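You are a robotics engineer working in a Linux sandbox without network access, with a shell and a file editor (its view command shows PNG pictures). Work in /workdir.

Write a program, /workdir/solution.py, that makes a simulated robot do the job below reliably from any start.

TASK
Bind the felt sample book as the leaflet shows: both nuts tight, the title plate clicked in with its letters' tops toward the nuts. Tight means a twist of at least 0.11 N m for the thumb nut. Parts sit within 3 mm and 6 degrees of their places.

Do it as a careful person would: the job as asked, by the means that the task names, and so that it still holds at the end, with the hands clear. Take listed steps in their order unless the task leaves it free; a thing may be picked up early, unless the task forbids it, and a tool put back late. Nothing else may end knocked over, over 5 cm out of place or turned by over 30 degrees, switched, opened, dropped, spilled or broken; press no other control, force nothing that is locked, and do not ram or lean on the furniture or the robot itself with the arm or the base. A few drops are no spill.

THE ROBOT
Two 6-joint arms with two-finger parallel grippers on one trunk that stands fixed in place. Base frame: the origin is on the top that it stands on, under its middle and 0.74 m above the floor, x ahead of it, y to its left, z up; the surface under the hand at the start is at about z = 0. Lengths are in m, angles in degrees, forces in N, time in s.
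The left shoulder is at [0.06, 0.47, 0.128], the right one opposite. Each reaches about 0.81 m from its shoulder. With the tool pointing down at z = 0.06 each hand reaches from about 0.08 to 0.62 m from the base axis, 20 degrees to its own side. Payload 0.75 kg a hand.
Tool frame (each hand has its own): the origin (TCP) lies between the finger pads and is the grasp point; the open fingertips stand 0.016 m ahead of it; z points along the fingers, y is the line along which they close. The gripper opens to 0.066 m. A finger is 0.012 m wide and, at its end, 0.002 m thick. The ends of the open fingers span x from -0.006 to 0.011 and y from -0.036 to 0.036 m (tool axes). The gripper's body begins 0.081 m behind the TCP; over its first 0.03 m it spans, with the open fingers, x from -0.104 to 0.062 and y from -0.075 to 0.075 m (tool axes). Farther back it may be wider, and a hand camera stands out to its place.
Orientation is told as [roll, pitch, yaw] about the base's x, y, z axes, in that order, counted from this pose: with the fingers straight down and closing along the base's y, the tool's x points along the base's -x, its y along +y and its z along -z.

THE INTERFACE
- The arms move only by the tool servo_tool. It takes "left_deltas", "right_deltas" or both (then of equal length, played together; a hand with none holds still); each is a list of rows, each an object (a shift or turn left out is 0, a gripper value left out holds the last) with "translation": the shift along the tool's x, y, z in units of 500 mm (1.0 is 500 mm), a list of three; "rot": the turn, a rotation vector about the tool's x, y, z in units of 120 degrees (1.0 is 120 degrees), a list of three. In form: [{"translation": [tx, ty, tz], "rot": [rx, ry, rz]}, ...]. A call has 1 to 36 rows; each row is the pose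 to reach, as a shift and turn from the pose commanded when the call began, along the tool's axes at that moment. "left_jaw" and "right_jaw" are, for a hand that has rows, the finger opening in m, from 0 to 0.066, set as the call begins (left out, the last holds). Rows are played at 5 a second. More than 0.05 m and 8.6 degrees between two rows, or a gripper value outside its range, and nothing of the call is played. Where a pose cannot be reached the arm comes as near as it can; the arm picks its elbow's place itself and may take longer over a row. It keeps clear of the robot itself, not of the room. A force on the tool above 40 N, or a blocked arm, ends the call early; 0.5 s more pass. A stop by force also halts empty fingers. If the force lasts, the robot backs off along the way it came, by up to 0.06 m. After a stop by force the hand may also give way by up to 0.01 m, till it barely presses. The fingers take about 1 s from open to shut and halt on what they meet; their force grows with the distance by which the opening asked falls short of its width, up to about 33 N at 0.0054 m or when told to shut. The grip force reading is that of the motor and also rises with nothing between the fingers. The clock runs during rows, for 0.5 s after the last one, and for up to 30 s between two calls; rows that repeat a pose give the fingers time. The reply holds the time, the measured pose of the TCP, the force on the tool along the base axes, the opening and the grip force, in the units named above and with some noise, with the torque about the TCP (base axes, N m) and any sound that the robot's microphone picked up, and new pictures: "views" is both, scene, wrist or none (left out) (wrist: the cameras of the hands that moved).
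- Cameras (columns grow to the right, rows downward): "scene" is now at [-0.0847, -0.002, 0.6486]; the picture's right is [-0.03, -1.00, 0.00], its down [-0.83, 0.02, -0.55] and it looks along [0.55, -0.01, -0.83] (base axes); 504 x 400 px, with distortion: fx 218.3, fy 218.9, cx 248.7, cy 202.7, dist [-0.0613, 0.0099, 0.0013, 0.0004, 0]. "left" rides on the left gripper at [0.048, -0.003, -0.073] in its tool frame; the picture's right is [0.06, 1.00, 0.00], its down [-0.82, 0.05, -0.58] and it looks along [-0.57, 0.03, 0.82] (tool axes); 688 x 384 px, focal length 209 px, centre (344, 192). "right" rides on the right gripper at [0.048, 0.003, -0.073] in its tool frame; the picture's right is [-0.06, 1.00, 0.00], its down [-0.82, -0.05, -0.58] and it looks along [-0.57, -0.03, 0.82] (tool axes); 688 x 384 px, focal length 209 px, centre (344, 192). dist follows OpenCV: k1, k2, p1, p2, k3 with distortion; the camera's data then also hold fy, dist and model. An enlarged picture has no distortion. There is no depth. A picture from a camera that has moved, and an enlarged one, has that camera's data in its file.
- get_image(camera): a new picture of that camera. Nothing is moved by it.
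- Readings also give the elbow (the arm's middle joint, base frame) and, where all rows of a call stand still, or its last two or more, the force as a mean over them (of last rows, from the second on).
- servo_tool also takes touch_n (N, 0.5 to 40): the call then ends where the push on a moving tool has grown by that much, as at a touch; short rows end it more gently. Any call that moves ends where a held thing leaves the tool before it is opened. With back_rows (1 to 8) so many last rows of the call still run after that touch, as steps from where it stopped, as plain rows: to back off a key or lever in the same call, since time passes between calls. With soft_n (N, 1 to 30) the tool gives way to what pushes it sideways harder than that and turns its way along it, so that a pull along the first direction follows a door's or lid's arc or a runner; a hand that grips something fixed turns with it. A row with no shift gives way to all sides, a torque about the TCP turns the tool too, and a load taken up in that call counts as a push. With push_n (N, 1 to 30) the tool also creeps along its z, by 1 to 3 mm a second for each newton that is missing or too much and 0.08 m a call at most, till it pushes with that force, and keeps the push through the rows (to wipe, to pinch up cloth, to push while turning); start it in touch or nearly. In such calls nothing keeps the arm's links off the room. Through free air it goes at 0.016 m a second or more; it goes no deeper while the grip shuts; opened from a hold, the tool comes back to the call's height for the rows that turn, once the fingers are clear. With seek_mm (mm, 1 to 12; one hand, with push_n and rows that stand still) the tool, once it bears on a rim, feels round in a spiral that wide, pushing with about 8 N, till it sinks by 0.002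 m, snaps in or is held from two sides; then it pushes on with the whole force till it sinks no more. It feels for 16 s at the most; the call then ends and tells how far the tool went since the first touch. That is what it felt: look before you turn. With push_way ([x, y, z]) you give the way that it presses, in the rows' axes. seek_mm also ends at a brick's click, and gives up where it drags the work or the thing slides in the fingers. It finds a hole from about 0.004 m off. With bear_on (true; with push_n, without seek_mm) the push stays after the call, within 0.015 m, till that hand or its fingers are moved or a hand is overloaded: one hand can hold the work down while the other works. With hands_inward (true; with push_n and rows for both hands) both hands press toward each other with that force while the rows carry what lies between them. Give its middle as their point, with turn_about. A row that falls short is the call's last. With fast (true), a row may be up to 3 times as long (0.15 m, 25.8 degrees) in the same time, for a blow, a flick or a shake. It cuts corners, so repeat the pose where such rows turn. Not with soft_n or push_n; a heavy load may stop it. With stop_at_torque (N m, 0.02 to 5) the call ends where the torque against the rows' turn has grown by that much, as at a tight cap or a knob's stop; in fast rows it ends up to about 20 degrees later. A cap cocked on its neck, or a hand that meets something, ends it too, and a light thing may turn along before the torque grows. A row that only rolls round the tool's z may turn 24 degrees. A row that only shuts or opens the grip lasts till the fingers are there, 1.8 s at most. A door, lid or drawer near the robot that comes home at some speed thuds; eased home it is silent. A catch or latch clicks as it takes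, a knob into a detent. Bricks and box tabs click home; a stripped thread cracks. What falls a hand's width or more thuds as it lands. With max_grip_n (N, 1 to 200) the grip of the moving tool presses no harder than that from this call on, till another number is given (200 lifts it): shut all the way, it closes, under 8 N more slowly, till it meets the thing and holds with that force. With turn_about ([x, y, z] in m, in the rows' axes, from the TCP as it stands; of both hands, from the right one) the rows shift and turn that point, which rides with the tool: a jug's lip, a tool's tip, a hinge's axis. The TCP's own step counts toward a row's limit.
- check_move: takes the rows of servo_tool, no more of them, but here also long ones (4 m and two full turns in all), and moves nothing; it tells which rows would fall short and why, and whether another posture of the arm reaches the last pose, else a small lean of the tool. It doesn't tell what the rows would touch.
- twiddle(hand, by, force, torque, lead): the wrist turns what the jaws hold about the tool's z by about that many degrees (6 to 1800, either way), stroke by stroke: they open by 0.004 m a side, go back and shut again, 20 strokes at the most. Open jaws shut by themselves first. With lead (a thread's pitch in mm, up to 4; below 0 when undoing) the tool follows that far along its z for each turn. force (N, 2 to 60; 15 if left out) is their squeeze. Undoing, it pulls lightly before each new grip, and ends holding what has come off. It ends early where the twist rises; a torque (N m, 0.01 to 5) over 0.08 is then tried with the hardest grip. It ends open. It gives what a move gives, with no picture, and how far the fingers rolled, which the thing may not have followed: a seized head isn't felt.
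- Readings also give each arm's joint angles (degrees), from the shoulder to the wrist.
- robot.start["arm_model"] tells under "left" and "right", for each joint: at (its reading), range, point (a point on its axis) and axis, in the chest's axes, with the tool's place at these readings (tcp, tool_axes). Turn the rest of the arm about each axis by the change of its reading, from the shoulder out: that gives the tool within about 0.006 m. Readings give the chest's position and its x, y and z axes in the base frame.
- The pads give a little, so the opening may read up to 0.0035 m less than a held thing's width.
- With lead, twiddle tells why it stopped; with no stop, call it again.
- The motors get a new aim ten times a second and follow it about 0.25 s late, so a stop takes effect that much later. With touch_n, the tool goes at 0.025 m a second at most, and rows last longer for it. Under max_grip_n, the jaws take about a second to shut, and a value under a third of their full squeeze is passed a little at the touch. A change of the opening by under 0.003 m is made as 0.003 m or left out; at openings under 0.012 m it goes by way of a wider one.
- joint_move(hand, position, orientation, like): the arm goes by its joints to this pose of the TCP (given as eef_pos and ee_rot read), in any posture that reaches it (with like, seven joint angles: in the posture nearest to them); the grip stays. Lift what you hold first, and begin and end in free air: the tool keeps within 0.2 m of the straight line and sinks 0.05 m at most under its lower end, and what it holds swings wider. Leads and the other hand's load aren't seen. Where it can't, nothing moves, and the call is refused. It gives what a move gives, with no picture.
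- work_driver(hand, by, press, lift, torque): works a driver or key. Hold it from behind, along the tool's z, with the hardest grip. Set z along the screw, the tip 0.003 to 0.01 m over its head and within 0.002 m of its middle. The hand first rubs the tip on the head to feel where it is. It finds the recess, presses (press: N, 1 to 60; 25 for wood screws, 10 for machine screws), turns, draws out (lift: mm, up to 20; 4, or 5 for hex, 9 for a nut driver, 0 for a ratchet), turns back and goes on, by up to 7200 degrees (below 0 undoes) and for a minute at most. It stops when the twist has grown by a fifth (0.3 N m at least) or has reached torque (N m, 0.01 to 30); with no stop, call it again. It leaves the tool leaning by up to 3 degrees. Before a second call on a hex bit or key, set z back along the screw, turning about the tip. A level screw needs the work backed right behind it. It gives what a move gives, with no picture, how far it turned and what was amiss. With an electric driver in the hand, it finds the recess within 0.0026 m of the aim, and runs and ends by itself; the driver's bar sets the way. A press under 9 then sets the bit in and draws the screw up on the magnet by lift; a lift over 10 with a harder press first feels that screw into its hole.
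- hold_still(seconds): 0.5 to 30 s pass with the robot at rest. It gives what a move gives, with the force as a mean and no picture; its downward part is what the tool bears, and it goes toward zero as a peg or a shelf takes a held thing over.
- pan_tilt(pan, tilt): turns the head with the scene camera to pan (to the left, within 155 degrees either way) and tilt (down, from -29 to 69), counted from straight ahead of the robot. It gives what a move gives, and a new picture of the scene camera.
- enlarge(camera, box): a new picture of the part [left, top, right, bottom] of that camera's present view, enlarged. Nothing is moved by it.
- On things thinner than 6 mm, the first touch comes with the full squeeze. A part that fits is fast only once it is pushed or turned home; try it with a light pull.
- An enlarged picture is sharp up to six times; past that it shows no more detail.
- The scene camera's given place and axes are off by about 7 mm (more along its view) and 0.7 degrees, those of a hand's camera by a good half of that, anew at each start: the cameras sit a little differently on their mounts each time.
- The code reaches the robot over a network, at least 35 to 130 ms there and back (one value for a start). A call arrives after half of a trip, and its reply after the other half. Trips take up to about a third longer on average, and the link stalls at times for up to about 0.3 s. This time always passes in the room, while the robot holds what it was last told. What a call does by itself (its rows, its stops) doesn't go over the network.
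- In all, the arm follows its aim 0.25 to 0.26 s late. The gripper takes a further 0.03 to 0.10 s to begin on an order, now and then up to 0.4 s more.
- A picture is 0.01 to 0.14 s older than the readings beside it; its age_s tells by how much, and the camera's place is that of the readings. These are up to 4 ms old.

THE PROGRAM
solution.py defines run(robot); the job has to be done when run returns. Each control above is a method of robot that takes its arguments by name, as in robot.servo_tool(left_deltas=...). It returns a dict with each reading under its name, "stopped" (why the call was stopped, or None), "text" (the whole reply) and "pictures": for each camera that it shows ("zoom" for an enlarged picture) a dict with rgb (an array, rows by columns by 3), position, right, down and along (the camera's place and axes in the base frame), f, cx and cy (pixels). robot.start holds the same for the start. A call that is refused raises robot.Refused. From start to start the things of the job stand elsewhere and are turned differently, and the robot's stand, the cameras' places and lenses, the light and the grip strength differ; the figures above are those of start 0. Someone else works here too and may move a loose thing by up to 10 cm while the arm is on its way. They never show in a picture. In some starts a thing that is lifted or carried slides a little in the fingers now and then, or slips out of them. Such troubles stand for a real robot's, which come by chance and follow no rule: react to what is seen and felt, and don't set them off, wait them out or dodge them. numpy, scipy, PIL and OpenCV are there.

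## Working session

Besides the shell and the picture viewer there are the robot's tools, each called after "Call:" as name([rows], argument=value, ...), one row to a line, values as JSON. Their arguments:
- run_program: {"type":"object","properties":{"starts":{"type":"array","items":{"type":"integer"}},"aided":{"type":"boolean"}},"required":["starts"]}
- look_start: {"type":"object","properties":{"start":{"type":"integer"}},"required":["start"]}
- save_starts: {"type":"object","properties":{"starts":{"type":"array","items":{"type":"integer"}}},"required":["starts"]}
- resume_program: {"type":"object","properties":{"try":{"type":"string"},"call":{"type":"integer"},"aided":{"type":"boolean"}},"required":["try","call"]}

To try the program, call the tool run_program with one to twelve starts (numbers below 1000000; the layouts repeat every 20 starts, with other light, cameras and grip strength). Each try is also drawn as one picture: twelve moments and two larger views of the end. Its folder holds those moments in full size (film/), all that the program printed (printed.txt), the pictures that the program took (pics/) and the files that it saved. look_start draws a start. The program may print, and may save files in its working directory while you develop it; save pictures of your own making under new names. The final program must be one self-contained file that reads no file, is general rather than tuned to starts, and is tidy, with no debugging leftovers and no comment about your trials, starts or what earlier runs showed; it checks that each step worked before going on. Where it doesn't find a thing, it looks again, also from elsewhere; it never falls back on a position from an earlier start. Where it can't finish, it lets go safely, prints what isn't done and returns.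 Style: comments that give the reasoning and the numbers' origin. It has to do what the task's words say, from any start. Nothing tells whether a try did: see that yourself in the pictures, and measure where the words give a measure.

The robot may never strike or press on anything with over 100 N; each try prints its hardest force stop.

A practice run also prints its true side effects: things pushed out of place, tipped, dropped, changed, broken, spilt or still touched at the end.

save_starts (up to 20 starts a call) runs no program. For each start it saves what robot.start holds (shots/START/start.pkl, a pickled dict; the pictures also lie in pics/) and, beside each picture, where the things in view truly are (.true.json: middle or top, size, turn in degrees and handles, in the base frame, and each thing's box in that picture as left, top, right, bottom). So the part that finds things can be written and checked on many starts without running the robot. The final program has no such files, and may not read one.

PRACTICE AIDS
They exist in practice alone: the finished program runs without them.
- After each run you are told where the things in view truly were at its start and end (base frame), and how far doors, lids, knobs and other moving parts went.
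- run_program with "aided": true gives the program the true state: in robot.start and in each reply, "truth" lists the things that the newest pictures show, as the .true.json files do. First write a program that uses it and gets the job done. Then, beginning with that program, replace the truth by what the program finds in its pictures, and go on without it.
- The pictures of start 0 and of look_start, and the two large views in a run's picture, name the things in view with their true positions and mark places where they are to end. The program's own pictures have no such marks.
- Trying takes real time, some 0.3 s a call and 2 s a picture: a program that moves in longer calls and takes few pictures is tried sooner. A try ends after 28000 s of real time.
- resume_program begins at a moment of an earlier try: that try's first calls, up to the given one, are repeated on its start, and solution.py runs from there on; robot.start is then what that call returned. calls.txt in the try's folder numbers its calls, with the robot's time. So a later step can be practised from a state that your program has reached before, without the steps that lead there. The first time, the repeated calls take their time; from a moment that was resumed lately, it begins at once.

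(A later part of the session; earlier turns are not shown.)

```bash
cd /workdir && cat src/b_kit.py src/c_arm.py
```

```text
# ---------------------------------------------------------------- the kit
# Sizes (mm) and colours were measured in close pictures of the kit. The board's axes:
# x away from the robot, y to the left, origin on the table under its middle. A part with
# holes has its origin on its underside, midway between the holes.

TABLE, BOARD, RIM, WOOD = (130, 130, 126), (78, 78, 76), (42, 38, 36), (108, 82, 54)
CARD, STRIP, BRASS, BLACK = (132, 131, 124), (96, 76, 52), (105, 76, 16), (20, 20, 20)
FELTS = {"green": (34, 82, 34), "blue": (28, 50, 112), "red": (112, 28, 26),
         "yellow": (140, 108, 18), "pink": (130, 72, 86)}  # in the leaflet's order
LEAF_PLACES = [(-72, 175), (108, -175), (108, 175), (-72, -175), (18, 175)]
COVER_PLACE = (18, -175)
SPACER_PLACES = [(-90, 335), (0, 335), (90, 335), (-90, -335), (0, -335)]
HOLES = [(0, 40, 3.3), (0, -40, 3.3)]
BOARD_TOP, RAIL_TOP, POST_TOP = 12 * MM, 20 * MM, 42 * MM  # the posts from the back's underside
RESTING = spread_of([0.3, 0.3, 0.15], [0.1, 0.1, 0.15])  # how far a thing at rest may be off
IN_NEST = spread_of([0.7, 0.7, 0.1], [0.1, 0.1, 0.6])  # the back cover has 1 mm of play


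class Part(Thing):
    """A thing to be handled. T is None while it is lost, and `last` is where it was last known.

    It is gripped across `width` at `middle`, with the fingers' lowest corner `bite` below
    its underside, and it adds `rise` to the stack.
    """

    play = spread_of([0.35, 0.35, 0.4], [0.2, 0.6, 0.35])  # 6 mm holes on 5 mm posts
    yaw_step, look_alike = 4, (0, np.pi)
    # How it may lie, as (head start in edges met, tilt, spread): flat is the likeliest.
    postures = [(10, np.zeros(3), spread_of([3, 3, 0.2], [0.2, 0.2, 3]))] + [
        (0, np.array([x, y, 0]) * DEG, spread_of(5, [6, 10, 4]))
        for x, y in [*product((0, -14, 14), (0, -25, 25)), (0, -50), (0, 50), (0, -75), (0, 75)]]

    def __init__(self, name, solids, T, middle, width, rise, bite=1.7):
        super().__init__(name, solids, T, RESTING)
        self.middle, self.width, self.rise, self.bite = np.array(middle) * MM, width * MM, rise * MM, bite * MM
        self.last, self.home = T[:3, 3], T @ pose(at=self.middle)  # home: on its rails
        self.seat = None  # its place in the back cover's axes
        self.misses = 0  # how often in a row the fingers failed to get it

    def lose(self):
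        if self.T is not None:
            self.T, self.last, self.rides = None, self.T[:3, 3], None


class Nut(Part):
    play = spread_of([0.15, 0.15, 1], 0.5)
    yaw_step, look_alike = 360, (0,)
    postures = [(5, np.array([tilt, 0, 0]), spread_of([3, 3, 0.2], 0.2)) for tilt in (0, np.pi)] + [
        (0, np.array([np.cos(way), np.sin(way), 0]) * tilt * DEG, spread_of([3, 3, 1], 12))
        for tilt in (90, 55, 135) for way in np.arange(10) * np.pi / 5]

    def __init__(self, near):
        super().__init__("thumb nut", nut_solids(), near, (0, 0, 8.1), 18, 13)
        self.lose()  # the nuts have no fixed place


def board_solids():
    solids = [box((-600, 600), (-900, 900), (-10, 0), TABLE, edges=False),
              box((-140, 140), (-415, 415), (0, 12), RIM),
              box((-136, 136), (-415, 415), (11, 12.5), BOARD),
              box((141, 400), (-260, 260), (0, 0.5), 0.6 * np.array(TABLE), edges=False)]  # in the leaflet's shade
    for s in (-1, 1):
        for x, y in SPACER_PLACES:
            solids.append(box((x - 14, x + 14), (y + s * 46, y + s * 54), (12, 20), WOOD))
        for x, y in LEAF_PLACES + [COVER_PLACE]:
            solids.append(box((x - 34.5, x - 8.5), (y + s * 41, y + s * 49), (12, 20), WOOD))
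        solids.append(box((86, 114), (s * 12, s * 20), (12, 20), WOOD))
        solids.append(drum(35, s * 40, [(2, 12), (2, 19)], 0.8 * np.array(WOOD), sides=12))
        for t in (-1, 1):  # the corners of the nest
            solids.append(box((t * 28.3 - 60, t * 36 - 60), (s * 55.7, s * 77), (12, 15), WOOD))
            solids.append(box((t * 14.7 - 60, t * 36 - 60), (s * 69.3, s * 77), (12, 15), WOOD))
    return solids


def leaflet_solids():
    return [Solid([(x, y, z) for x, z in ((162, 0), (172, 0), (358, 266), (348, 266)) for y in (-230, 230)],
                  TABLE, edges=False)]


def leaf_solids(number, felt):
    return [box((-44, 8), (-57, 65), (0, 2), CARD, holes=HOLES),
            box((-40.8, -11.1), (-52.8, 61), (1.5, 4.6), felt),
            box((8 - 10.4 * number, -2.4 - 10.4 * number), (-68, -57), (0, 2), felt, edges=False)]


def cover_solids():
    frame = [box((-27 + s * 10.4, -27 + s * 12.1), (-28.3, 36.3), (2, 5), BRASS) for s in (-1, 1)]
    frame += [box((-39.1, -14.9), (4 + s * 30.5, 4 + s * 32.3), (2, 5), BRASS) for s in (-1, 1)]
    return [box((-44, 8), (-57, 65), (0, 3), (20, 54, 52), holes=HOLES)] + frame


def back_solids():
    posts = [drum(0, y, [(2.5, 4), (2.5, 40.9), (1.6, 42)], BRASS) for _, y, _ in HOLES]
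    return [box((-46, 10), (-69, 69), (0, 4.8), (34, 36, 42))] + posts


def nut_solids():
    """Collar, knurled head and top, and the bore's two dark mouths. The head mirrors the dark ground."""
    return [drum(0, 0, [(6.2, 0), (6.2, 2.2)], BRASS),
            drum(0, 0, [(6.2, 1.8), (8.9, 3.8), (8.9, 11.9)], 0.75 * np.array(BRASS), sides=24),
            drum(0, 0, [(8.9, 11.9), (7.7, 13)], BRASS, sides=24),
            *[drum(0, 0, [(r, z - 0.03), (r, z + 0.03)], (30, 22, 8)) for r, z in ((3.5, 0), (2.7, 13))]]


def finger_solids(opening):
    """The fingers, from the middle of their ends: true to shape for 20 mm, masked beyond."""
    solids = []
    for s in (-1, 1):
        def level(z, xs, ys):
            return [(x, s * (opening / MM / 2 + y), z) for x in xs for y in ys]
        solids += [Solid(level(0, (-1.25, 8.85), (0, 1.55)) + level(-20, (-8.8, 12.6), (2.1, 10.6)), BLACK),
                   Solid(level(-15, (-7.7, 12.3), (1, 9)) + level(-80, (-37, 25), (5, 42)), None),
                   Solid(level(-58, (-19, 28), (16, 110)) + level(-85, (-19, 28), (16, 110)), None)]
    return solids


@lru_cache
def hand_solids(narrow, wide):
    """The room that the hand takes while its fingers go between two openings, with 1.5 mm to spare."""
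    solids = [box((-104, 62), (-75, 75), (-127, -97), None), box((-45, 45), (-45, 45), (-230, -127), None),
              box((28, 67), (-25, 25), (-110, -76), None)]  # body, wrist and camera
    for s in (-1, 1):
        def level(z, xs, thickness):
            return [(x, s * y, z) for x in xs for y in (narrow / MM / 2, wide / MM / 2 + thickness)]
        solids += [Solid(level(0, (-2.7, 10.3), 3) + level(-20, (-10.3, 14.1), 12), None),
                   Solid(level(-20, (-10.3, 14.1), 12) + level(-85, (-38, 28), 43), None)]
    return solids


class Kit:
    """Everything on the board, where it is believed to be."""

    def __init__(self, T):
        def at(x, y, z=RAIL_TOP / MM):
            return T @ pose(at=np.array([x, y, z]) * MM)
        self.board = Thing("board", board_solids(), T)
        self.leaflet = Thing("leaflet", leaflet_solids(), T)
        self.back = Part("back cover", back_solids(), at(-42, 0, 12), (-18, 0, 0), 56, 5)
        self.pages = []  # bottom to top, as the leaflet shows them
        for number, (colour, felt) in enumerate(FELTS.items()):
            self.pages += [
                Part(f"{colour} leaf", leaf_solids(number, felt), at(*LEAF_PLACES[number]), (-18, 0, 0), 52, 2),
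                Part(f"spacer {number + 1}", [box((-8, 8), (-57, 57), (0, 2.9), STRIP, holes=HOLES)],
                     at(*SPACER_PLACES[number]), (0, 0, 0), 16, 3)]
        self.cover = Part("front cover", cover_solids(), at(*COVER_PLACE), (-18, 0, 0), 52, 3, bite=0.4)
        self.pages.append(self.cover)
        for page, height in zip(self.pages, np.cumsum([part.rise for part in [self.back, *self.pages]])):
            page.seat = pose(at=height * UP)
        self.plate = Part("title plate", [box((-10.3, 10.3), (-30.5, 30.5), (0, 5.3), (135, 135, 132))],
                          at(100, 0), (0, 0, 0), 20, 6, bite=-1.8)
        self.plate.seat = self.cover.seat @ pose(at=np.array([-27, 4, 3]) * MM)
        self.nuts = [Nut(at(60, 0)), Nut(at(60, 0))]

    def things(self):
        return [t for t in (self.board, self.leaflet, self.back, *self.pages, self.plate, *self.nuts) if t.T is not None]

    def seated(self, part):
        """Whether the part lies in its seat, in any way round that has the same shape."""
        if part.seat is None:
            return False
        there = apply(self.back.T @ part.seat, part.shape())
        return np.linalg.norm(part.corners()[:, None] - there, axis=2).min(1).max() < 3 * MM

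    def hangs(self, page):
        """Whether a page is jammed aslant with both holes on the posts."""
        holes = np.array(HOLES) * [MM, MM, 0]
        there = apply(inverse(self.back.T) @ page.T, holes)
        return page.T[2, 2] < np.cos(8 * DEG) and np.abs(np.abs(there) - np.abs(holes))[:, :2].max() < 2.5 * MM

    def bind(self, part):
        """From now on the part is taken to lie in its seat and to move with the back cover."""
        part.T, part.rides = self.back.T @ part.seat, self.back
        self.disturb()

    def disturb(self):
        """After a touch the book may stand anywhere in its play, and its upper parts in theirs."""
        self.back.spread = IN_NEST
        bound = [t for t in self.things() if t.rides is self.back]
        buried = [t for t in bound if t in self.pages][:-2]
        for part in bound:
            part.T, part.spread = self.back.T @ part.seat, None if part in buried else part.play

    def within(self, points):
        """The space where parts are sought: the board and the table around it, up to the leaflet."""
        local = apply(inverse(self.board.T), points)
        return (local[..., 0] > -0.26) & (local[..., 0] < 0.172) & (np.abs(local[..., 1]) < 0.5)


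# ---------------------------------------------------------------- an arm

JOINTS = [0, 1, 3, 4, 5, 6]  # the third of the seven readings is no joint
TIPS = pose(at=(0, 0, 16 * MM))  # "tool" below is the middle of the finger ends, 16 mm past the TCP
FINGERS_DOWN = np.diag([-1.0, 1.0, -1.0])
ROLL = np.eye(6)[5]  # the last joint, here counted anticlockwise as seen from behind either hand
SUBSETS = [np.flatnonzero([k >> j & 1 for j in range(6)]) for k in range(1, 64)]

# What lies between an arm's readings and the truth, as standard deviations: the arm's
# stand, its joints' zeros, their flex per metre of lever, the camera's seat on its mount,
# and a rest that changes with the posture.
STAND, ZEROS, FLEX, MOUNT, REST = slice(0, 6), slice(6, 12), slice(12, 18), slice(18, 24), slice(24, 30)
REST_SPREAD = spread_of(0.6, 0.1)
ERROR_SPREAD = block_diag(spread_of([14, 12, 1.5], [0.2, 0.2, 1]),
                          np.diag((np.array([1.5, 1, 1, 3, 2.5, 3, 0.1, 2, 2, 2, 2, 0.1]) * DEG) ** 2),
                          spread_of([0.6, 0.6, 0.3], 0.5), REST_SPREAD)

# Measured in free air: a joint hangs below its command by SAG per metre of lever, and friction
# holds it STICKING + GRINDING * lever short of there. It lands within about SCATTER.
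SAG = np.array([0, 2.05, 1.6, 0, 0, 0]) * DEG
STICKING = np.array([0.2, 0.15, 0.2, 0.16, 0.2, 0.17]) * DEG
GRINDING = np.array([0, 1.4, 1.0, 0, 0, 0]) * DEG
SAG_LOAD = 8  # N on the hand bend the joints as far as SAG
SCATTER = 0.17 * DEG

# The elbow reads 11 degrees when the arm is straight. Plans keep 25 mm of reach in hand for
# the way there and for aligning, and 10 degrees of roll.
STRETCHED, BENT, ROLLED = 16 * DEG, 45 * DEG, 160 * DEG


class Arm:
    """One arm. Poses are true ones: its pictures teach it how far off its readings are."""

    def __init__(self, robot, side):
        self.robot, self.side, self.sign = robot, side, 1 if side == "left" else -1
        start, model = robot.start, robot.start["arm_model"][side]
        chest = pose(np.transpose(start["chest axes"]), start["chest position"])
        self.mirror = np.where(ROLL, -np.sign(np.dot(model["axis"][-1], model["tool_axes"][2])), 1)
        self.home = np.array(model["at"])[JOINTS] * DEG * self.mirror
        self.limits = np.sort(np.array(model["range"])[JOINTS] * DEG * self.mirror[:, None])
        self.points = apply(chest, np.array(model["point"])[JOINTS])
        self.axes = unit(np.array(model["axis"])[JOINTS] @ chest[:3, :3].T) * self.mirror[:, None]
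        self.end = chest @ pose(np.transpose(model["tool_axes"]), model["tcp"])
        self.end[:3, :3] = turn(turn_vector(self.end[:3, :3]))
        self.errors, self.spread = np.zeros(len(ERROR_SPREAD)), ERROR_SPREAD.copy()
        self.trim = np.zeros((2, 6))  # learnt extra lead for each joint, going down and going up
        self.held = self.grip = self.taken_from = None
        self.heard = ""
        self.read(start)
        self.looked_from = self.aim = self.easy = self.q
        self.sent = self.chain(self.q)[0]
        self.field = View(start["pictures"][side], camera_pose(start["pictures"][side]))
        self.mount = inverse(self.sent) @ self.field.T
        self.eye = inverse(TIPS) @ self.mount

    def chain(self, q):
        """The TCP as the robot reads it at these joint angles, and its Jacobian."""
        moved, axes, points = np.eye(4), np.empty((6, 3)), np.empty((6, 3))
        for j, rot in enumerate(turn(self.axes * (q - self.home)[:, None])):
            axes[j], points[j] = moved[:3, :3] @ self.axes[j], apply(moved, self.points[j])
            moved = moved @ pose(rot, self.points[j] - rot @ self.points[j])
        T = moved @ self.end
        return T, np.vstack([np.cross(axes, T[:3, 3] - points).T, axes.T])

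    def read(self, reply):
        self.reply, self.opening = reply, reply[f"{self.side}_opening"]
        self.heard += reply.get("heard") or ""
        self.q = np.array(reply[f"{self.side}_joint angles"])[JOINTS] * DEG * self.mirror
        rot = Rotation.from_euler("xyz", reply[f"{self.side}_ee_rot"], degrees=True).as_matrix()
        self.refine(pose(rot @ FINGERS_DOWN, reply[f"{self.side}_eef_pos"]), 1)

    def refine(self, tcp, trust):
        """The joints read to 0.1 degree only; the TCP's reading refines them about fivefold."""
        T, jacobian = self.chain(self.q)
        weight = 1 / leeway_of(1, 1)
        self.q = self.q + np.linalg.lstsq(np.vstack([jacobian * weight[:, None], np.eye(6) * trust / DEG]),
                                          np.r_[gap(tcp, T) * weight, np.zeros(6)], rcond=None)[0]

    def picture(self, around=None):
        """A picture from the hand, enlarged up to threefold around the points if any are given."""
        if around is None:
            picture = self.robot.get_image(camera=self.side)["pictures"][self.side]
        else:
            self.field.T, size = self.camera(), self.field.size
            pixels = self.field.project(around)
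            half = size / 2 * np.clip(np.max((np.ptp(pixels, axis=0) + 30) / size), 1 / 3, 1)
            middle = np.clip((pixels.min(0) + pixels.max(0)) / 2, half, size - half)
            box = np.r_[middle - half, middle + half].round().astype(int).tolist()
            picture = self.robot.enlarge(camera=self.side, box=box)["pictures"]["zoom"]
        self.refine(camera_pose(picture) @ inverse(self.mount), 0.1)  # a joint may have slipped meanwhile
        return picture

    def tool(self, q=None, errors=None):
        q, errors = self.q if q is None else q, self.errors if errors is None else errors
        bent = q + errors[ZEROS] + errors[FLEX] * self.chain(q)[1][2]
        return nudged(nudged(np.eye(4), errors[STAND]) @ self.chain(bent)[0] @ TIPS, errors[REST])

    def camera(self, errors=None):
        errors = self.errors if errors is None else errors
        return self.tool(errors=errors) @ nudged(np.eye(4), errors[MOUNT]) @ self.eye

    def camera_doubt(self):
        """How the camera's pose depends on the errors, and its spread before a new picture."""
        keep = np.ones(len(self.errors))
        keep[REST] = np.exp(-np.linalg.norm((self.q - self.looked_from)[:5]) / (40 * DEG) - 0.01)
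        self.errors, self.spread, self.looked_from = self.errors * keep, self.spread * np.outer(keep, keep), self.q
        self.spread[REST, REST] += REST_SPREAD * (1 - keep[-1] ** 2)
        now = self.camera()
        slopes = np.column_stack([gap(self.camera(self.errors + 1e-6 * e), now) / 1e-6 for e in np.eye(len(keep))])
        return slopes, slopes @ self.spread @ slopes.T + spread_of(0.05, 0.02)

    def learn(self, slopes, before, seen_from, after):
        """A Kalman update from where a picture turned out to be taken."""
        gain = self.spread @ slopes.T @ np.linalg.inv(before)
        self.errors = self.errors + gain @ gap(seen_from, self.camera())
        self.spread = self.spread - gain @ (before - after) @ gain.T

    def slopes(self, q, point):
        """The Jacobian of a point that moves with the tool."""
        T, jacobian = self.chain(q + self.errors[ZEROS])
        jacobian[:3] += np.cross(jacobian[3:].T, point - T[:3, 3]).T
        return jacobian

    def solve(self, goal, q):
        """Joint angles near q that bring the tool to goal, or None if that is out of reach."""
        left = self.tool(q)[:3, :3].T @ goal[:3, :3]
        q = q - ROLL * np.arctan2(left[1, 0] - left[0, 1], left[0, 0] + left[1, 1])  # or the wrist might flip
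        for _ in range(25):
            T = self.tool(q)
            step = np.linalg.lstsq(self.slopes(q, T[:3, 3]), gap(goal, T), rcond=1e-4)[0]
            q = q + step / max(1, np.abs(step).max() / 0.3)
            if np.abs(step).max() < 1e-4:
                q[5] = (q[5] + np.pi) % (2 * np.pi) - np.pi
                inside = np.all((q > self.limits[:, 0] + 4 * DEG) & (q < self.limits[:, 1] - 4 * DEG))
                return q if inside and min(q[2], q[4]) > STRETCHED else None
        return None

    def reaches(self, goal):
        q = self.solve(goal, self.easy)
        return q is not None and q[2] > BENT and abs(q[5]) < ROLLED

    def command(self, q, way):
        """What to ask of the joints so that they get to q, moving each the given way (-1 to 1)."""
        lever = -self.chain(q)[1][2]
        lead = STICKING + GRINDING * np.abs(lever) + np.where(way > 0, self.trim[1], self.trim[0])
        return q - SAG * lever + way * lead + (1 - np.abs(way)) * (self.trim[1] - self.trim[0]) / 2

    def play(self, aims, jaw=None, **options):
        """Send joint commands as rows. Rows count from the last commanded pose, so that is tracked."""
        for first in range(0, len(aims), 36):
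            poses = [self.chain(aim)[0] for aim in aims[first:first + 36]]
            steps = [inverse(self.sent) @ T for T in poses]
            options[f"{self.side}_deltas"] = [
                {"translation": (D[:3, 3] / 0.5).tolist(), "rot": (turn_vector(D[:3, :3]) / (120 * DEG)).tolist()}
                for D in steps]
            if jaw is not None:
                options[f"{self.side}_jaw"] = float(jaw)
            try:
                self.read(self.robot.servo_tool(**options))
            except self.robot.Refused as refusal:
                raise Setback(refusal) from refusal
            self.sent, self.aim = poses[-1], aims[first + len(poses) - 1]
            if self.reply["stopped"]:
                self.sent, self.aim = self.chain(self.q)[0], self.q  # a stop leaves the command where the arm is
                raise Setback(self.reply["stopped"])

    def hold(self, rows=1, jaw=None, **options):
        self.play([self.aim] * rows, jaw, **options)

    def roll(self, by):
        """Turn the last joint alone, within the 24 degrees that such a row may have."""
        count = int(abs(by) / (23 * DEG)) + 1
        self.play([self.aim + ROLL * by * k / count for k in range(1, count + 1)])

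    def bend(self, force):
        """What to add to the joints' command so that the hand bears straight down with this force.

        Asking for a deeper pose would push sideways too, through the wrist.
        """
        return -SAG * self.chain(self.q)[1][2] * force / SAG_LOAD

    def press(self, force, rows=3, **options):
        self.play([self.command(self.q, np.sign(self.bend(1))) + self.bend(force)] * rows, **options)

    def twist(self):
        """The torque that resists a clockwise roll."""
        return -np.dot(self.reply[f"{self.side}_torque"], self.chain(self.q)[0][:3, 2])

    def resync(self):
        """A joint move is the one way to give the commanded pose outright; this one stays in place."""
        self.aim = self.command(self.q, np.zeros(6))
        self.sent = self.chain(self.aim)[0]
        angles = Rotation.from_matrix(self.sent[:3, :3] @ FINGERS_DOWN).as_euler("xyz", degrees=True)
        self.read(self.robot.joint_move(hand=self.side, position=self.sent[:3, 3].tolist(),
                                        orientation=angles.tolist()))

    def follow(self, path, touching=False, bear=0, **options):
        """Lead the joints along a path, then ease off to where friction holds them best."""
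        start, goal = self.q, path[-1]
        way = np.clip(np.diff([start, *path], axis=0) / (0.08 * DEG), -1, 1)
        aims = [self.command(q, w) + self.bend(bear) for q, w in zip(path, way)]
        idle = np.all(np.array(path) == start, axis=0)
        aims = [np.where(idle, self.aim, aim) for aim in aims + aims[-1:] + [self.command(goal, 0 * goal)]]
        self.play(aims, **options)
        if not touching:
            for j in np.flatnonzero(np.abs(way[-1]) == 1):
                up = int(way[-1, j] > 0)
                self.trim[up, j] = np.clip(self.trim[up, j] + 0.3 * (goal - self.q)[j] * way[-1, j],
                                           -STICKING[j], 2 * STICKING[j] + 0.5 * GRINDING[j])

    def move(self, *goals, pace=25 * MM, **options):
        """Straight lines through the goals, at most `pace` and 6 degrees a row.

        The roll is led by its joint, so it goes the way round that keeps within its range.
        """
        def joints(goal, near):
            q = self.solve(goal, near)
            if q is None:
                raise Setback(f"the {self.side} arm cannot reach {goal[:3, 3].round(3)}")
            return q

        def rolled(T, angle):
            return T @ pose(turn(-UP * angle))

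        path = [self.q]
        for goal in goals:
            first, last = path[-1][5], joints(goal, path[-1])[5]
            start = rolled(self.tool(path[-1]), -first)
            step = gap(rolled(goal, -last), start)
            count = int(max(np.linalg.norm(step[:3]) / pace,
                            (np.linalg.norm(step[3:]) + abs(last - first)) / (7 * DEG))) + 1
            for share in np.arange(1, count + 1) / count:
                path.append(joints(rolled(nudged(start, step * share), first + share * (last - first)), path[-1]))
        self.follow(path[1:], **options)

    def nudge(self, goal, frame, leeway, **options):
        """One small step of tool @ frame toward goal, by the joints that leave the least error.

        Every joint that moves adds its scatter, so the long levers stay still where they can.
        """
        now = self.tool() @ frame
        slopes, miss = self.slopes(self.q, now[:3, 3]) / leeway[:, None], gap(goal, now) / leeway
        best = None
        for subset in SUBSETS:
            part = slopes[:, subset]
            step = np.linalg.solve(part.T @ part + np.eye(len(subset)) / (4 * DEG) ** 2, part.T @ miss)
            cost = np.sum((part @ step - miss) ** 2) + np.sum(part ** 2) * SCATTER ** 2
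            if best is None or cost < best[0]:
                best = cost, subset, step
        q = self.q.copy()
        q[best[1]] += best[2] / max(1, np.abs(best[2]).max() / (4 * DEG))  # what one row may turn
        self.follow([q], **options)

    def settle(self, goal, frame, leeway, tries=12, **options):
        """Nudge until within the leeway (shifts and turns about the base's axes).

        A tilt gets twice its leeway, as mending it takes the joints that scatter most.
        """
        for _ in range(tries):
            if np.all(np.abs(gap(goal, self.tool() @ frame)) < leeway * [1, 1, 1, 2, 2, 1]):
                return True
            self.nudge(goal, frame, leeway, **options)
        return False


class Setback(Exception):
    """A step did not work out."""


def leeway_of(shift, turning):
    return np.sqrt(np.diag(spread_of(shift, turning)))
```

```bash
cd /workdir && sed -n 1,380p src/d_job.py
```

```text
# ---------------------------------------------------------------- the job

WIDE_OPEN = 0.066
CRUISE = 0.075  # the posts' tips stand 0.054 m high
PAD = np.array([3.8, 0, 0]) * MM  # the middle of a finger's end lies a little off the wrist's axis
IN_GRIP = spread_of([2.5, 0.7, 1.2], [1.5, 3.5, 1])  # tool axes: flat pads leave sliding and pivoting
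END_RADIUS = 6.5 * MM  # from the middle of a finger's end to its corners, with some room
SPINS = [turn(UP * angle * DEG) for angle in sorted(range(-180, 180, 20), key=abs)]
PITCH, LEAD_IN = 0.9 * MM, 4.5 * MM  # as seen; a nut sinks this far onto a post before it bites
STROKE = 135 * DEG  # either way; after three quarters of a turn the pads centre the nut the other way too
TIGHT = 0.17  # N m beyond the wrist's friction: the 0.11 asked, and three times the reading's noise
SURE = 40  # edges met less edges missed, in a close picture; a part that is there scores 50 to 200
TIPS_BOX = [258, 108, 430, 204]  # the part of a hand camera's picture that holds the finger ends


def find_board(view):
    """Slide and turn the pattern of the coloured parts over the table until the hues agree."""
    pixel = 4 * MM
    table = from_above(np.array([0.35, 0, 0.024]), pixel, 400)
    pixels = view.project(table.on_level(all_pixels(table), 0.024))
    hues = tones(sample(view.smooth(1), pixels))[..., 1:]
    hues = (hues - np.median(hues[view.holds(pixels)], axis=0)) * view.holds(pixels)[..., None]
    model = from_above(np.array([0, 0, 0.024]), pixel, 220)
    pattern = np.nan_to_num(tones(render(model, Kit(np.eye(4)).things(), all_pixels(model))[0]))[..., 1:]
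    pattern = (pattern - pattern.mean((0, 1))).astype(np.float32)
    found = []
    for yaw in np.arange(-90, 90, 1.5):
        turned = cv2.warpAffine(pattern, cv2.getRotationMatrix2D(tuple(model.centre), yaw, 1), tuple(model.size))
        _, score, _, corner = cv2.minMaxLoc(cv2.matchTemplate(hues.astype(np.float32), turned, cv2.TM_CCORR))
        found.append((score / np.sum(pattern ** 2), yaw, corner))
    score, yaw, corner = max(found)
    return level_pose(table.on_level(corner + model.centre, 0.024) * [1, 1, 0], yaw * DEG), score


def pointing(across, lean):
    """Tool axes for fingers that close along `across`, leaning so that the camera's side goes down."""
    return np.column_stack([np.cross(across, -UP), across, -UP]) @ turn([0, -lean, 0])


def raised(T, height):
    return pose(T[:3, :3], T[:3, 3] + height * UP)


def gape(part):
    return min(WIDE_OPEN, part.width + 0.014)


class Binder:
    def __init__(self, robot):
        self.robot = robot
        self.arms = [Arm(robot, "left"), Arm(robot, "right")]
        self.kit = self.working = None

    def park(self, arm, **options):
        """Over the bare table beside the trunk, out of the other arm's way and the head's view."""
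        rest = pose(pointing(np.array([arm.sign, 0.0, 0]), 0), (0.14, arm.sign * 0.28, 0.15))
        now = arm.tool()
        arm.move(raised(now, max(0, CRUISE - now[2, 3])), rest, pace=35 * MM, **options)
        self.working = None

    def find_fingers(self, arm):
        """The camera sits differently at each start: find the finger ends in its view, against the bare table."""
        behind = Thing("table", [box((-300, 300), (-300, 300), (100, 110), TABLE, edges=False)], np.eye(4))
        for before, y in ((0.07, 0.26), (0.09, 0.22), (0.11, 0.18)):
            spot = (self.kit.board.corners()[8:16, 0].min() - before, arm.sign * y, 0.08)
            arm.move(pose(pointing(np.array([arm.sign, 0.0, 0]), 0), spot), jaw=0.038)
            view = View(self.robot.enlarge(camera=arm.side, box=TIPS_BOX)["pictures"]["zoom"], arm.eye)
            fingers = Thing("fingers", finger_solids(arm.opening), np.eye(4), spread_of(3, 0.25))
            ends = outline(view, fingers, 12)[0]
            fingers.T = pose(at=dark_shift(view, ends[ends[:, 2] > -0.012], 0.02))
            edges, _ = fit(view, [fingers, behind], [fingers], [(4, 4), (2, 4), (1, 4), (1, 3)])
            print("fingers", edges.met.mean(), (inverse(fingers.T) @ arm.eye)[:3, 3] / MM)
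            if edges.met.mean() > 0.75:
                arm.eye = inverse(fingers.T) @ arm.eye
                return
        raise Setback(f"the {arm.side} camera does not show its fingers")

    def surroundings(self, arm):
        return self.kit.things() + [Thing("fingers", finger_solids(arm.opening), arm.tool(), rides=CAMERA)]

    def look(self, arm, around=None):
        """Take a picture with a hand's camera and correct the arm and the things by it.

        The view's `found` lists the things whose edges are where they are now believed to be.
        """
        picture = arm.picture(around)
        slopes, before = arm.camera_doubt()
        view, things, held = View(picture, arm.camera()), self.surroundings(arm), arm.held
        if held:
            held.T, held.spread = arm.tool() @ arm.grip, turned_spread(IN_GRIP, arm.tool()[:3, :3])
        free = [t for t in things if t.spread is not None and view.holds(view.project(t.corners())).any()]
        marks = [self.kit.board] + [t for t in free if t is not held]
        # The landmarks lie about 0.15 m from the camera.
        blur = view.f * np.sqrt(np.linalg.eigvalsh(before[:3, :3] / 0.15 ** 2 + before[3:, 3:])[-1])
        if coarse_levels(blur):
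            fit(view, things, [], coarse_levels(blur), before, marks)
        for thing in free:
            if coarse_levels(view.blur(thing)):
                fit(view, things, [thing], coarse_levels(view.blur(thing)))
        edges, after = fit(view, things, free, [(1, 4), (1, 2)], before, marks)
        arm.learn(slopes, before, view.T, after[:6, :6])
        if held:
            arm.grip = inverse(arm.tool()) @ arm.camera() @ inverse(view.T) @ held.T
        self.note(arm, view, things, edges, blur)
        view.things, view.found = things, []
        for k, thing in enumerate(free, 1):
            met = edges.met[edges.index == things.index(thing)]
            if met.sum() >= max(12, (0.35 if thing is held else 0.55) * len(met)):  # a held page shades its edges
                view.found.append(thing)
                thing.spread = at_least(after[6 * k:6 * k + 6, 6 * k:6 * k + 6], RESTING)
        return view

    def is_clear(self, tool, part=None, shut=False):
        """Whether a hand at this pose is clear of everything but the part it is after."""
        openings = (0, 0) if shut else (part.width, gape(part)) if part else (0, WIDE_OPEN)
        hand = Thing("hand", hand_solids(*openings), tool)
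        return all(clearance(hand, thing) > 0 for thing in self.kit.things() if thing is not part)

    def can_be(self, arm, tool, part=None):
        return arm.reaches(tool) and self.is_clear(tool, part)

    def hover(self, spot, height, back=0.0, swing=0.0):
        """Bring the nearer hand's camera to face a spot from above, or slantwise from `back` before it."""
        arm = min(self.arms, key=lambda arm: np.linalg.norm(spot - arm.points[0]))
        across = turn(UP * swing) @ unit(np.cross(UP, spot - arm.points[0]))
        for lean in range(0, 50, 10):
            rot = pointing(across, lean * DEG)
            tool = pose(rot, spot - height * rot[:, 2] - back * np.cross(across, UP))
            if self.can_be(arm, tool):
                self.travel(arm, tool, jaw=WIDE_OPEN)
                return arm
        return None

    def travel(self, arm, goal, **options):
        """Up, across above the posts, and down to the goal, with the other arm parked."""
        if self.working not in (None, arm):
            self.park(self.working)
        self.working, now = arm, arm.tool()
        arm.move(*[raised(T, CRUISE - T[2, 3]) for T in (now, goal) if T[2, 3] < CRUISE], goal, **options)

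    def find(self, part):
        """Look for a lost part: where it was last known, then over the whole board, nearest first."""
        spots = apply(self.kit.board.T, [(x * MM, y * MM, RAIL_TOP) for x in (-110, 0, 110) for y in range(-300, 301, 100)])
        near = np.r_[part.last[:2], RAIL_TOP]
        for spot in [near, *sorted(spots, key=lambda spot: np.linalg.norm(spot - near))]:
            arm = self.hover(spot, 0.12)
            if arm:
                for place, _, score in likely_places(self.look(arm), self.surroundings(arm), part, spot, self.kit.within):
                    print("  candidate", place / MM, score)
                    if self.recognise(part, place):
                        return
        raise Setback(f"the {part.name} is nowhere to be seen")

    def recognise(self, part, place):
        """Look closely at a likely place, and from the side too, until one way of lying is left."""
        ways, around = [], place + 2 * (part.shape() - part.middle)
        for back, swing in ((0, 0), (0.13, 0), (0.13, 50), (0.13, -50)):
            arm = self.hover(place, 0.06, back, swing * DEG)
            if arm is None:
                continue
            view, others = self.look(arm, around), self.surroundings(arm)
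            ways = weigh(view, others, part, ways)
            if not ways or ways[0][0] < SURE:
                places = likely_places(view, others, part, place, self.kit.within)
                if not places:
                    return False
                ways = ways_to_lie(view, others, part, *places[0][:2])
                if part.seat is not None and np.linalg.norm((self.kit.back.T[:3, 3] - place)[:2]) < 0.08:
                    ways.append((10, self.kit.back.T @ part.seat, part.play))
                ways = weigh(view, others, part, ways)
            print("  ways", [(int(w), int(np.arccos(T[2, 2]) / DEG)) for w, T, _ in ways[:8]], ways[0][1][:3, 3] / MM)
            if ways[0][0] >= SURE and all(T[:3, 2] @ ways[0][1][:3, 2] > np.cos(15 * DEG) for _, T, _ in ways):
                break
        if ways and ways[0][0] >= SURE:
            _, part.T, part.spread = ways[0]
        return part.T is not None

    def prepare(self):
        board, score = find_board(View(self.robot.start["pictures"]["scene"],
                                       camera_pose(self.robot.start["pictures"]["scene"])))
        print("board", board[:3, 3], turn_vector(board[:3, :3]) / DEG, score)
        self.kit = Kit(board)
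        for arm in self.arms:
            self.park(arm)
            arm.resync()
        for arm in self.arms:
            self.find_fingers(arm)
            for y, z in ((200, 170), (110, 110)):
                arm.move(board @ pose(pointing(np.array([arm.sign, 0.0, 0]), 0), np.array([-30, arm.sign * y, z]) * MM))
                self.look(arm)
            self.park(arm)
        for nut in self.kit.nuts:  # they are sought now, so that no finger comes down on one
            with suppress(Setback):
                self.find(nut)

    # ------------------------------------------------------------ taking and leaving

    def by_nearness(self, T):
        return sorted(self.arms, key=lambda arm: np.linalg.norm(T[:3, 3] - arm.points[0]))

    def flat_grips(self, part):
        """Arms and tool poses (the part's axes) that close on a flat part's long edges, handiest first.

        The wrist leans toward its own shoulder, which lengthens the reach. A part on rails
        is gripped past its underside, one on a bare surface with the finger ends down on that.
        """
        for bite in (part.bite, min(part.bite, -0.2 * MM)):
            for along in (0, 14, -14):
                for lean in (12, 20, 28, 36, -12) if bite == part.bite else (0, 12, 24, 36, -12):
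                    for arm in self.by_nearness(part.T):
                        for side in (arm.sign, -arm.sign):
                            rot = pointing(np.array([side, 0.0, 0]), lean * DEG)
                            depth = bite - END_RADIUS * abs(np.sin(lean * DEG))
                            yield arm, pose(rot, part.middle + [0, along * MM, -depth] - rot @ PAD)

    def rough_grips(self, part):
        """Grips that only serve to move a flat part that leans or is hemmed in.

        The hand may slope less than the part does. Its lower finger comes down beside the
        lower edge as far as there is room, and follows the ground from there as it closes.
        """
        slope = np.arctan2(part.T[2, 0], part.T[2, 2])
        for share, along, lean in product((0.5, 0.15, 1), (0, 20, -20, 45, -45), (0, 15, 30)):
            skew = turn([0, slope * (1 - share), 0])
            edge = np.array([-np.sign(slope) * part.width / 2, 0, 0])
            at = part.middle + [0, along * MM, 0] + skew[:, 2] * (edge @ skew[:, 2] + END_RADIUS * np.sin(lean * DEG))
            for arm, side in product(self.by_nearness(part.T), (1, -1)):
                rot = skew @ pointing(np.array([side * arm.sign, 0.0, 0]), lean * DEG)
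                if arm.reaches(part.T @ pose(rot, at)):
                    for height in np.arange(0.5, 1.6 + 7 * abs(np.sin(slope)), 1) * MM:
                        yield arm, pose(rot, at - rot @ PAD + height * part.T[2, :3])

    def nut_grips(self, nut, leans):
        """Arms and tool poses (the nut's axes) that close on its head, square to its axis."""
        middle, axis = apply(nut.T, nut.middle), nut.T[:3, 2]
        for lean in leans:
            for arm in self.by_nearness(nut.T):
                if abs(axis[2]) > np.cos(10 * DEG):
                    acrosses = [spin @ unit(np.cross(UP, middle - arm.points[0])) for spin in SPINS]
                else:
                    acrosses = [side * unit(np.cross(UP, axis)) for side in (1, -1)]
                for across in acrosses:
                    rot = pointing(across, lean * DEG)
                    yield arm, inverse(nut.T) @ pose(rot, middle + rot @ (3.5 * MM * UP - PAD))

    def choose(self, part, grips, goals):
        """The first grip that suits both where the part lies and one of its goals, with that goal."""
        for arm, grip in grips:
            if self.can_be(arm, part.T @ grip, part):
                for goal in goals(arm, grip):
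                    if self.can_be(arm, goal @ grip, part):
                        return arm, grip, goal
        return None

    def pick(self, arm, part, grip, rough=False):
        self.travel(arm, raised(part.T @ grip, 0.015 + np.ptp(part.corners()[:, 2])), jaw=gape(part))
        part.spread = at_least(part.spread, spread_of([1, 1, 0.15], [0.1, 0.1, 1]))
        if part not in self.look(arm).found:
            raise Setback("it is not where it was")
        tool = part.T @ grip
        arm.move(raised(tool, 0.008), pace=8 * MM)
        arm.settle(tool, np.eye(4), leeway_of([1.2, 1.2, 0.7], [1.5, 1, 1]), touching=rough)
        if rough or part in self.kit.pages and not self.is_clear(raised(tool, -2 * MM), part):
            # A thin edge is only caught with the finger ends on the ground. Fingers that slope
            # have to sink by up to 7 mm as they close, and the arm gives about 1 mm a newton.
            arm.nudge(raised(tool, -2 * MM), np.eye(4), leeway_of([1.2, 1.2, 0.7], 1.5), touching=True)
            arm.press(1 + 8 * abs(tool[2, 1]), rows=2)
        arm.hold(1, jaw=0)
        print("  shut", arm.opening, inverse(part.T) @ arm.tool()[:, 3] / MM)
        narrowest = 0.5 * MM if rough else part.width - 4 * MM  # the pads give by up to 3.5 mm
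        if not narrowest < arm.opening < part.width + 1.5 * MM:
            part.misses += 1
            raise Setback("the fingers missed it")
        arm.held, arm.grip, arm.taken_from = part, inverse(arm.tool()) @ part.T, arm.tool()
        arm.grip[1, 3] -= apply(arm.grip, part.middle)[1]  # the fingers centre it
        part.rides, part.misses = CAMERA, 0

    def take(self, part, goal):
        """Pick up a flat part in a grip that suits a goal (back cover's axes), or move it to a better place."""
        plan = part.misses < 2 and self.choose(part, self.flat_grips(part), lambda arm, grip: [self.kit.back.T @ goal])
        if not plan:
            moved = part.misses % 2 == 0 and self.lay_out(part) or self.rake(part)
            raise Setback("it lay badly and has been moved" if moved else "no grip reaches it")
        arm, grip, _ = plan
        self.pick(arm, part, grip)
        return arm

    def lay_out(self, part):
        """Take a part as it comes and let it down on free rails, as level as the hand's lean allows."""
        slope = np.arctan2(part.T[2, 0], part.T[2, 2])
        free = [other.home for other in self.kit.pages if other is part or other.rides is self.kit.back]
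        free.sort(key=lambda home: np.linalg.norm(gap(home, part.T)[:3]))
        goals = []
        for left, height, home, heading in product((0, 0.4, 0.7), (2, 9, 16), free, (0, np.pi)):
            rot = turn(UP * heading) @ turn([0, -left * slope, 0])
            lowest = ((part.shape() - part.middle) @ rot[2]).min()
            goals.append(home @ pose(rot, (height * MM - lowest) * UP - rot @ part.middle))
        plan = self.choose(part, self.rough_grips(part),
                           lambda arm, grip: [goal for goal in goals if abs((goal @ grip)[2, 1]) < np.sin(40 * DEG)])
        if plan:
            arm, grip, goal = plan
            print("  lay out", slope / DEG, arm.side, (part.T @ grip)[2, :3], (goal @ grip)[2, :3], goal[:3, 3] / MM)
            self.pick(arm, part, grip, rough=True)
            self.put_down(arm, goal @ grip)
        return bool(plan)

    def rake(self, part):
        """Push a part by a long edge to where it lies level, with room for the fingers."""
        middle, ground = apply(part.T, part.middle), part.corners()[:, 2].min()
        across = unit(np.cross(part.T[:3, 1], UP))
        level = pose(np.column_stack([across, np.cross(UP, across), UP]), [*middle[:2], ground + 1 * MM])
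        for distance, side in product((0.02, 0.03, 0.045), (1, -1)):
            moved = Thing(part.name, part.solids, level @ pose(at=[side * distance, 0, 0] - part.middle))
            edge = apply(part.T, part.middle - [side * part.width / 2, 0, 0])
            if (all(clearance(moved, thing) > 0 for thing in self.kit.things() if thing is not part)
                    and self.is_clear(moved.T @ pose(pointing(np.array([1.0, 0, 0]), 0), part.middle), part)
                    and self.shove(part, edge, side * across, side * across * distance, bear=1.5)):
                part.misses = 0
                return True
        return False

    def shove(self, part, point, facing, way, bear=0):
        """Push a point of a part along a way, with shut fingers that have their flat back toward `facing`."""
        for tilt, lean, arm, side in product((0, 14, -14, 28, -28), (0, 15), self.by_nearness(part.T), (1, -1)):
            rot = turn(np.cross(UP, facing) * tilt * DEG) @ pointing(side * facing, lean * DEG)
            tool = pose(rot, point - 0.003 * unit(way) - rot @ PAD + END_RADIUS * np.sin(lean * DEG) * UP)
            end = pose(at=way + 0.003 * unit(way)) @ tool
            if arm.reaches(tool) and arm.reaches(end) and self.is_clear(raised(tool, 1.5 * MM), part, shut=True):
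                self.travel(arm, raised(tool, 0.02), jaw=0)
                self.look(arm)
                arm.move(raised(tool, 0.006), pace=8 * MM)
                arm.settle(tool, np.eye(4), leeway_of([0.8, 0.8, 1], 3), tries=8, touching=True)
                arm.move(end, pace=3 * MM, touching=True, bear=bear)
                print("  shoved", part.name, tilt, lean, point / MM, way / MM, gap(arm.tool(), end)[:3] / MM, arm.reply[f"{arm.side}_force"])
                arm.move(raised(pose(at=-0.002 * unit(way)) @ arm.tool(), 0.02), pace=8 * MM, touching=True)
                return True
        return False

    def nest_book(self):
        """A mishap can leave the book riding on a corner of its nest, 3 mm high: push it back in."""
        back = self.kit.back
        corners = back.shape()[:8:2]
        for _ in range(4):
            arm = self.hover(back.home[:3, 3], 0.09)
            if arm is None:
                return
            self.kit.disturb()
            back.spread = spread_of([2.5, 2.5, 1], [1, 2, 2])
            self.look(arm, back.corners())
            off = apply(inverse(back.home) @ back.T, corners) - (corners - back.middle)
            print("  nest", off.ravel() / MM)
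            if off[:, 2].max() < 2 * MM and np.abs(off).max() < 4 * MM:
                back.T = level_pose([*back.T[:2, 3], BOARD_TOP], np.arctan2(back.T[1, 0], back.T[0, 0]))
                return self.kit.disturb()
            corner, axis = np.unravel_index(np.abs(off[:, :2]).argmax(), (4, 2))
            outward = np.eye(3)[axis] * np.sign(off[corner, axis])
            # The point lies on the edge that is out, clear of the corner blocks.
            point = back.middle + outward * [0.028, 0.069, 0] + [0, 0.5 * corners[corner, 1] * (axis == 0), 0.002]
            inward = -back.home[:3, :3] @ outward
            self.shove(back, apply(back.T, point), inward, inward * (abs(off[corner, axis]) + 0.001))

    def release(self, arm, rise=0.04):
        """Open by 3.5 mm a side, which clears the neighbours, and draw straight up."""
        part, arm.held = arm.held, None
        part.T, part.rides = arm.tool() @ arm.grip, None
        arm.hold(2, jaw=part.width + 0.007)
        arm.move(raised(arm.tool(), rise), pace=12 * MM)

    def put_down(self, arm, tool):
        self.travel(arm, raised(tool, 0.01))
        arm.move(raised(tool, 0.004), pace=4 * MM)
        arm.settle(raised(tool, 0.001), np.eye(4), leeway_of([3, 3, 1], 2), touching=True)
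        self.release(arm)

    def look_at_held(self, arm):
        """Find the held part and the book in one picture, so that the camera's own error drops out."""
        part = arm.held
        part.T = arm.tool() @ arm.grip
```

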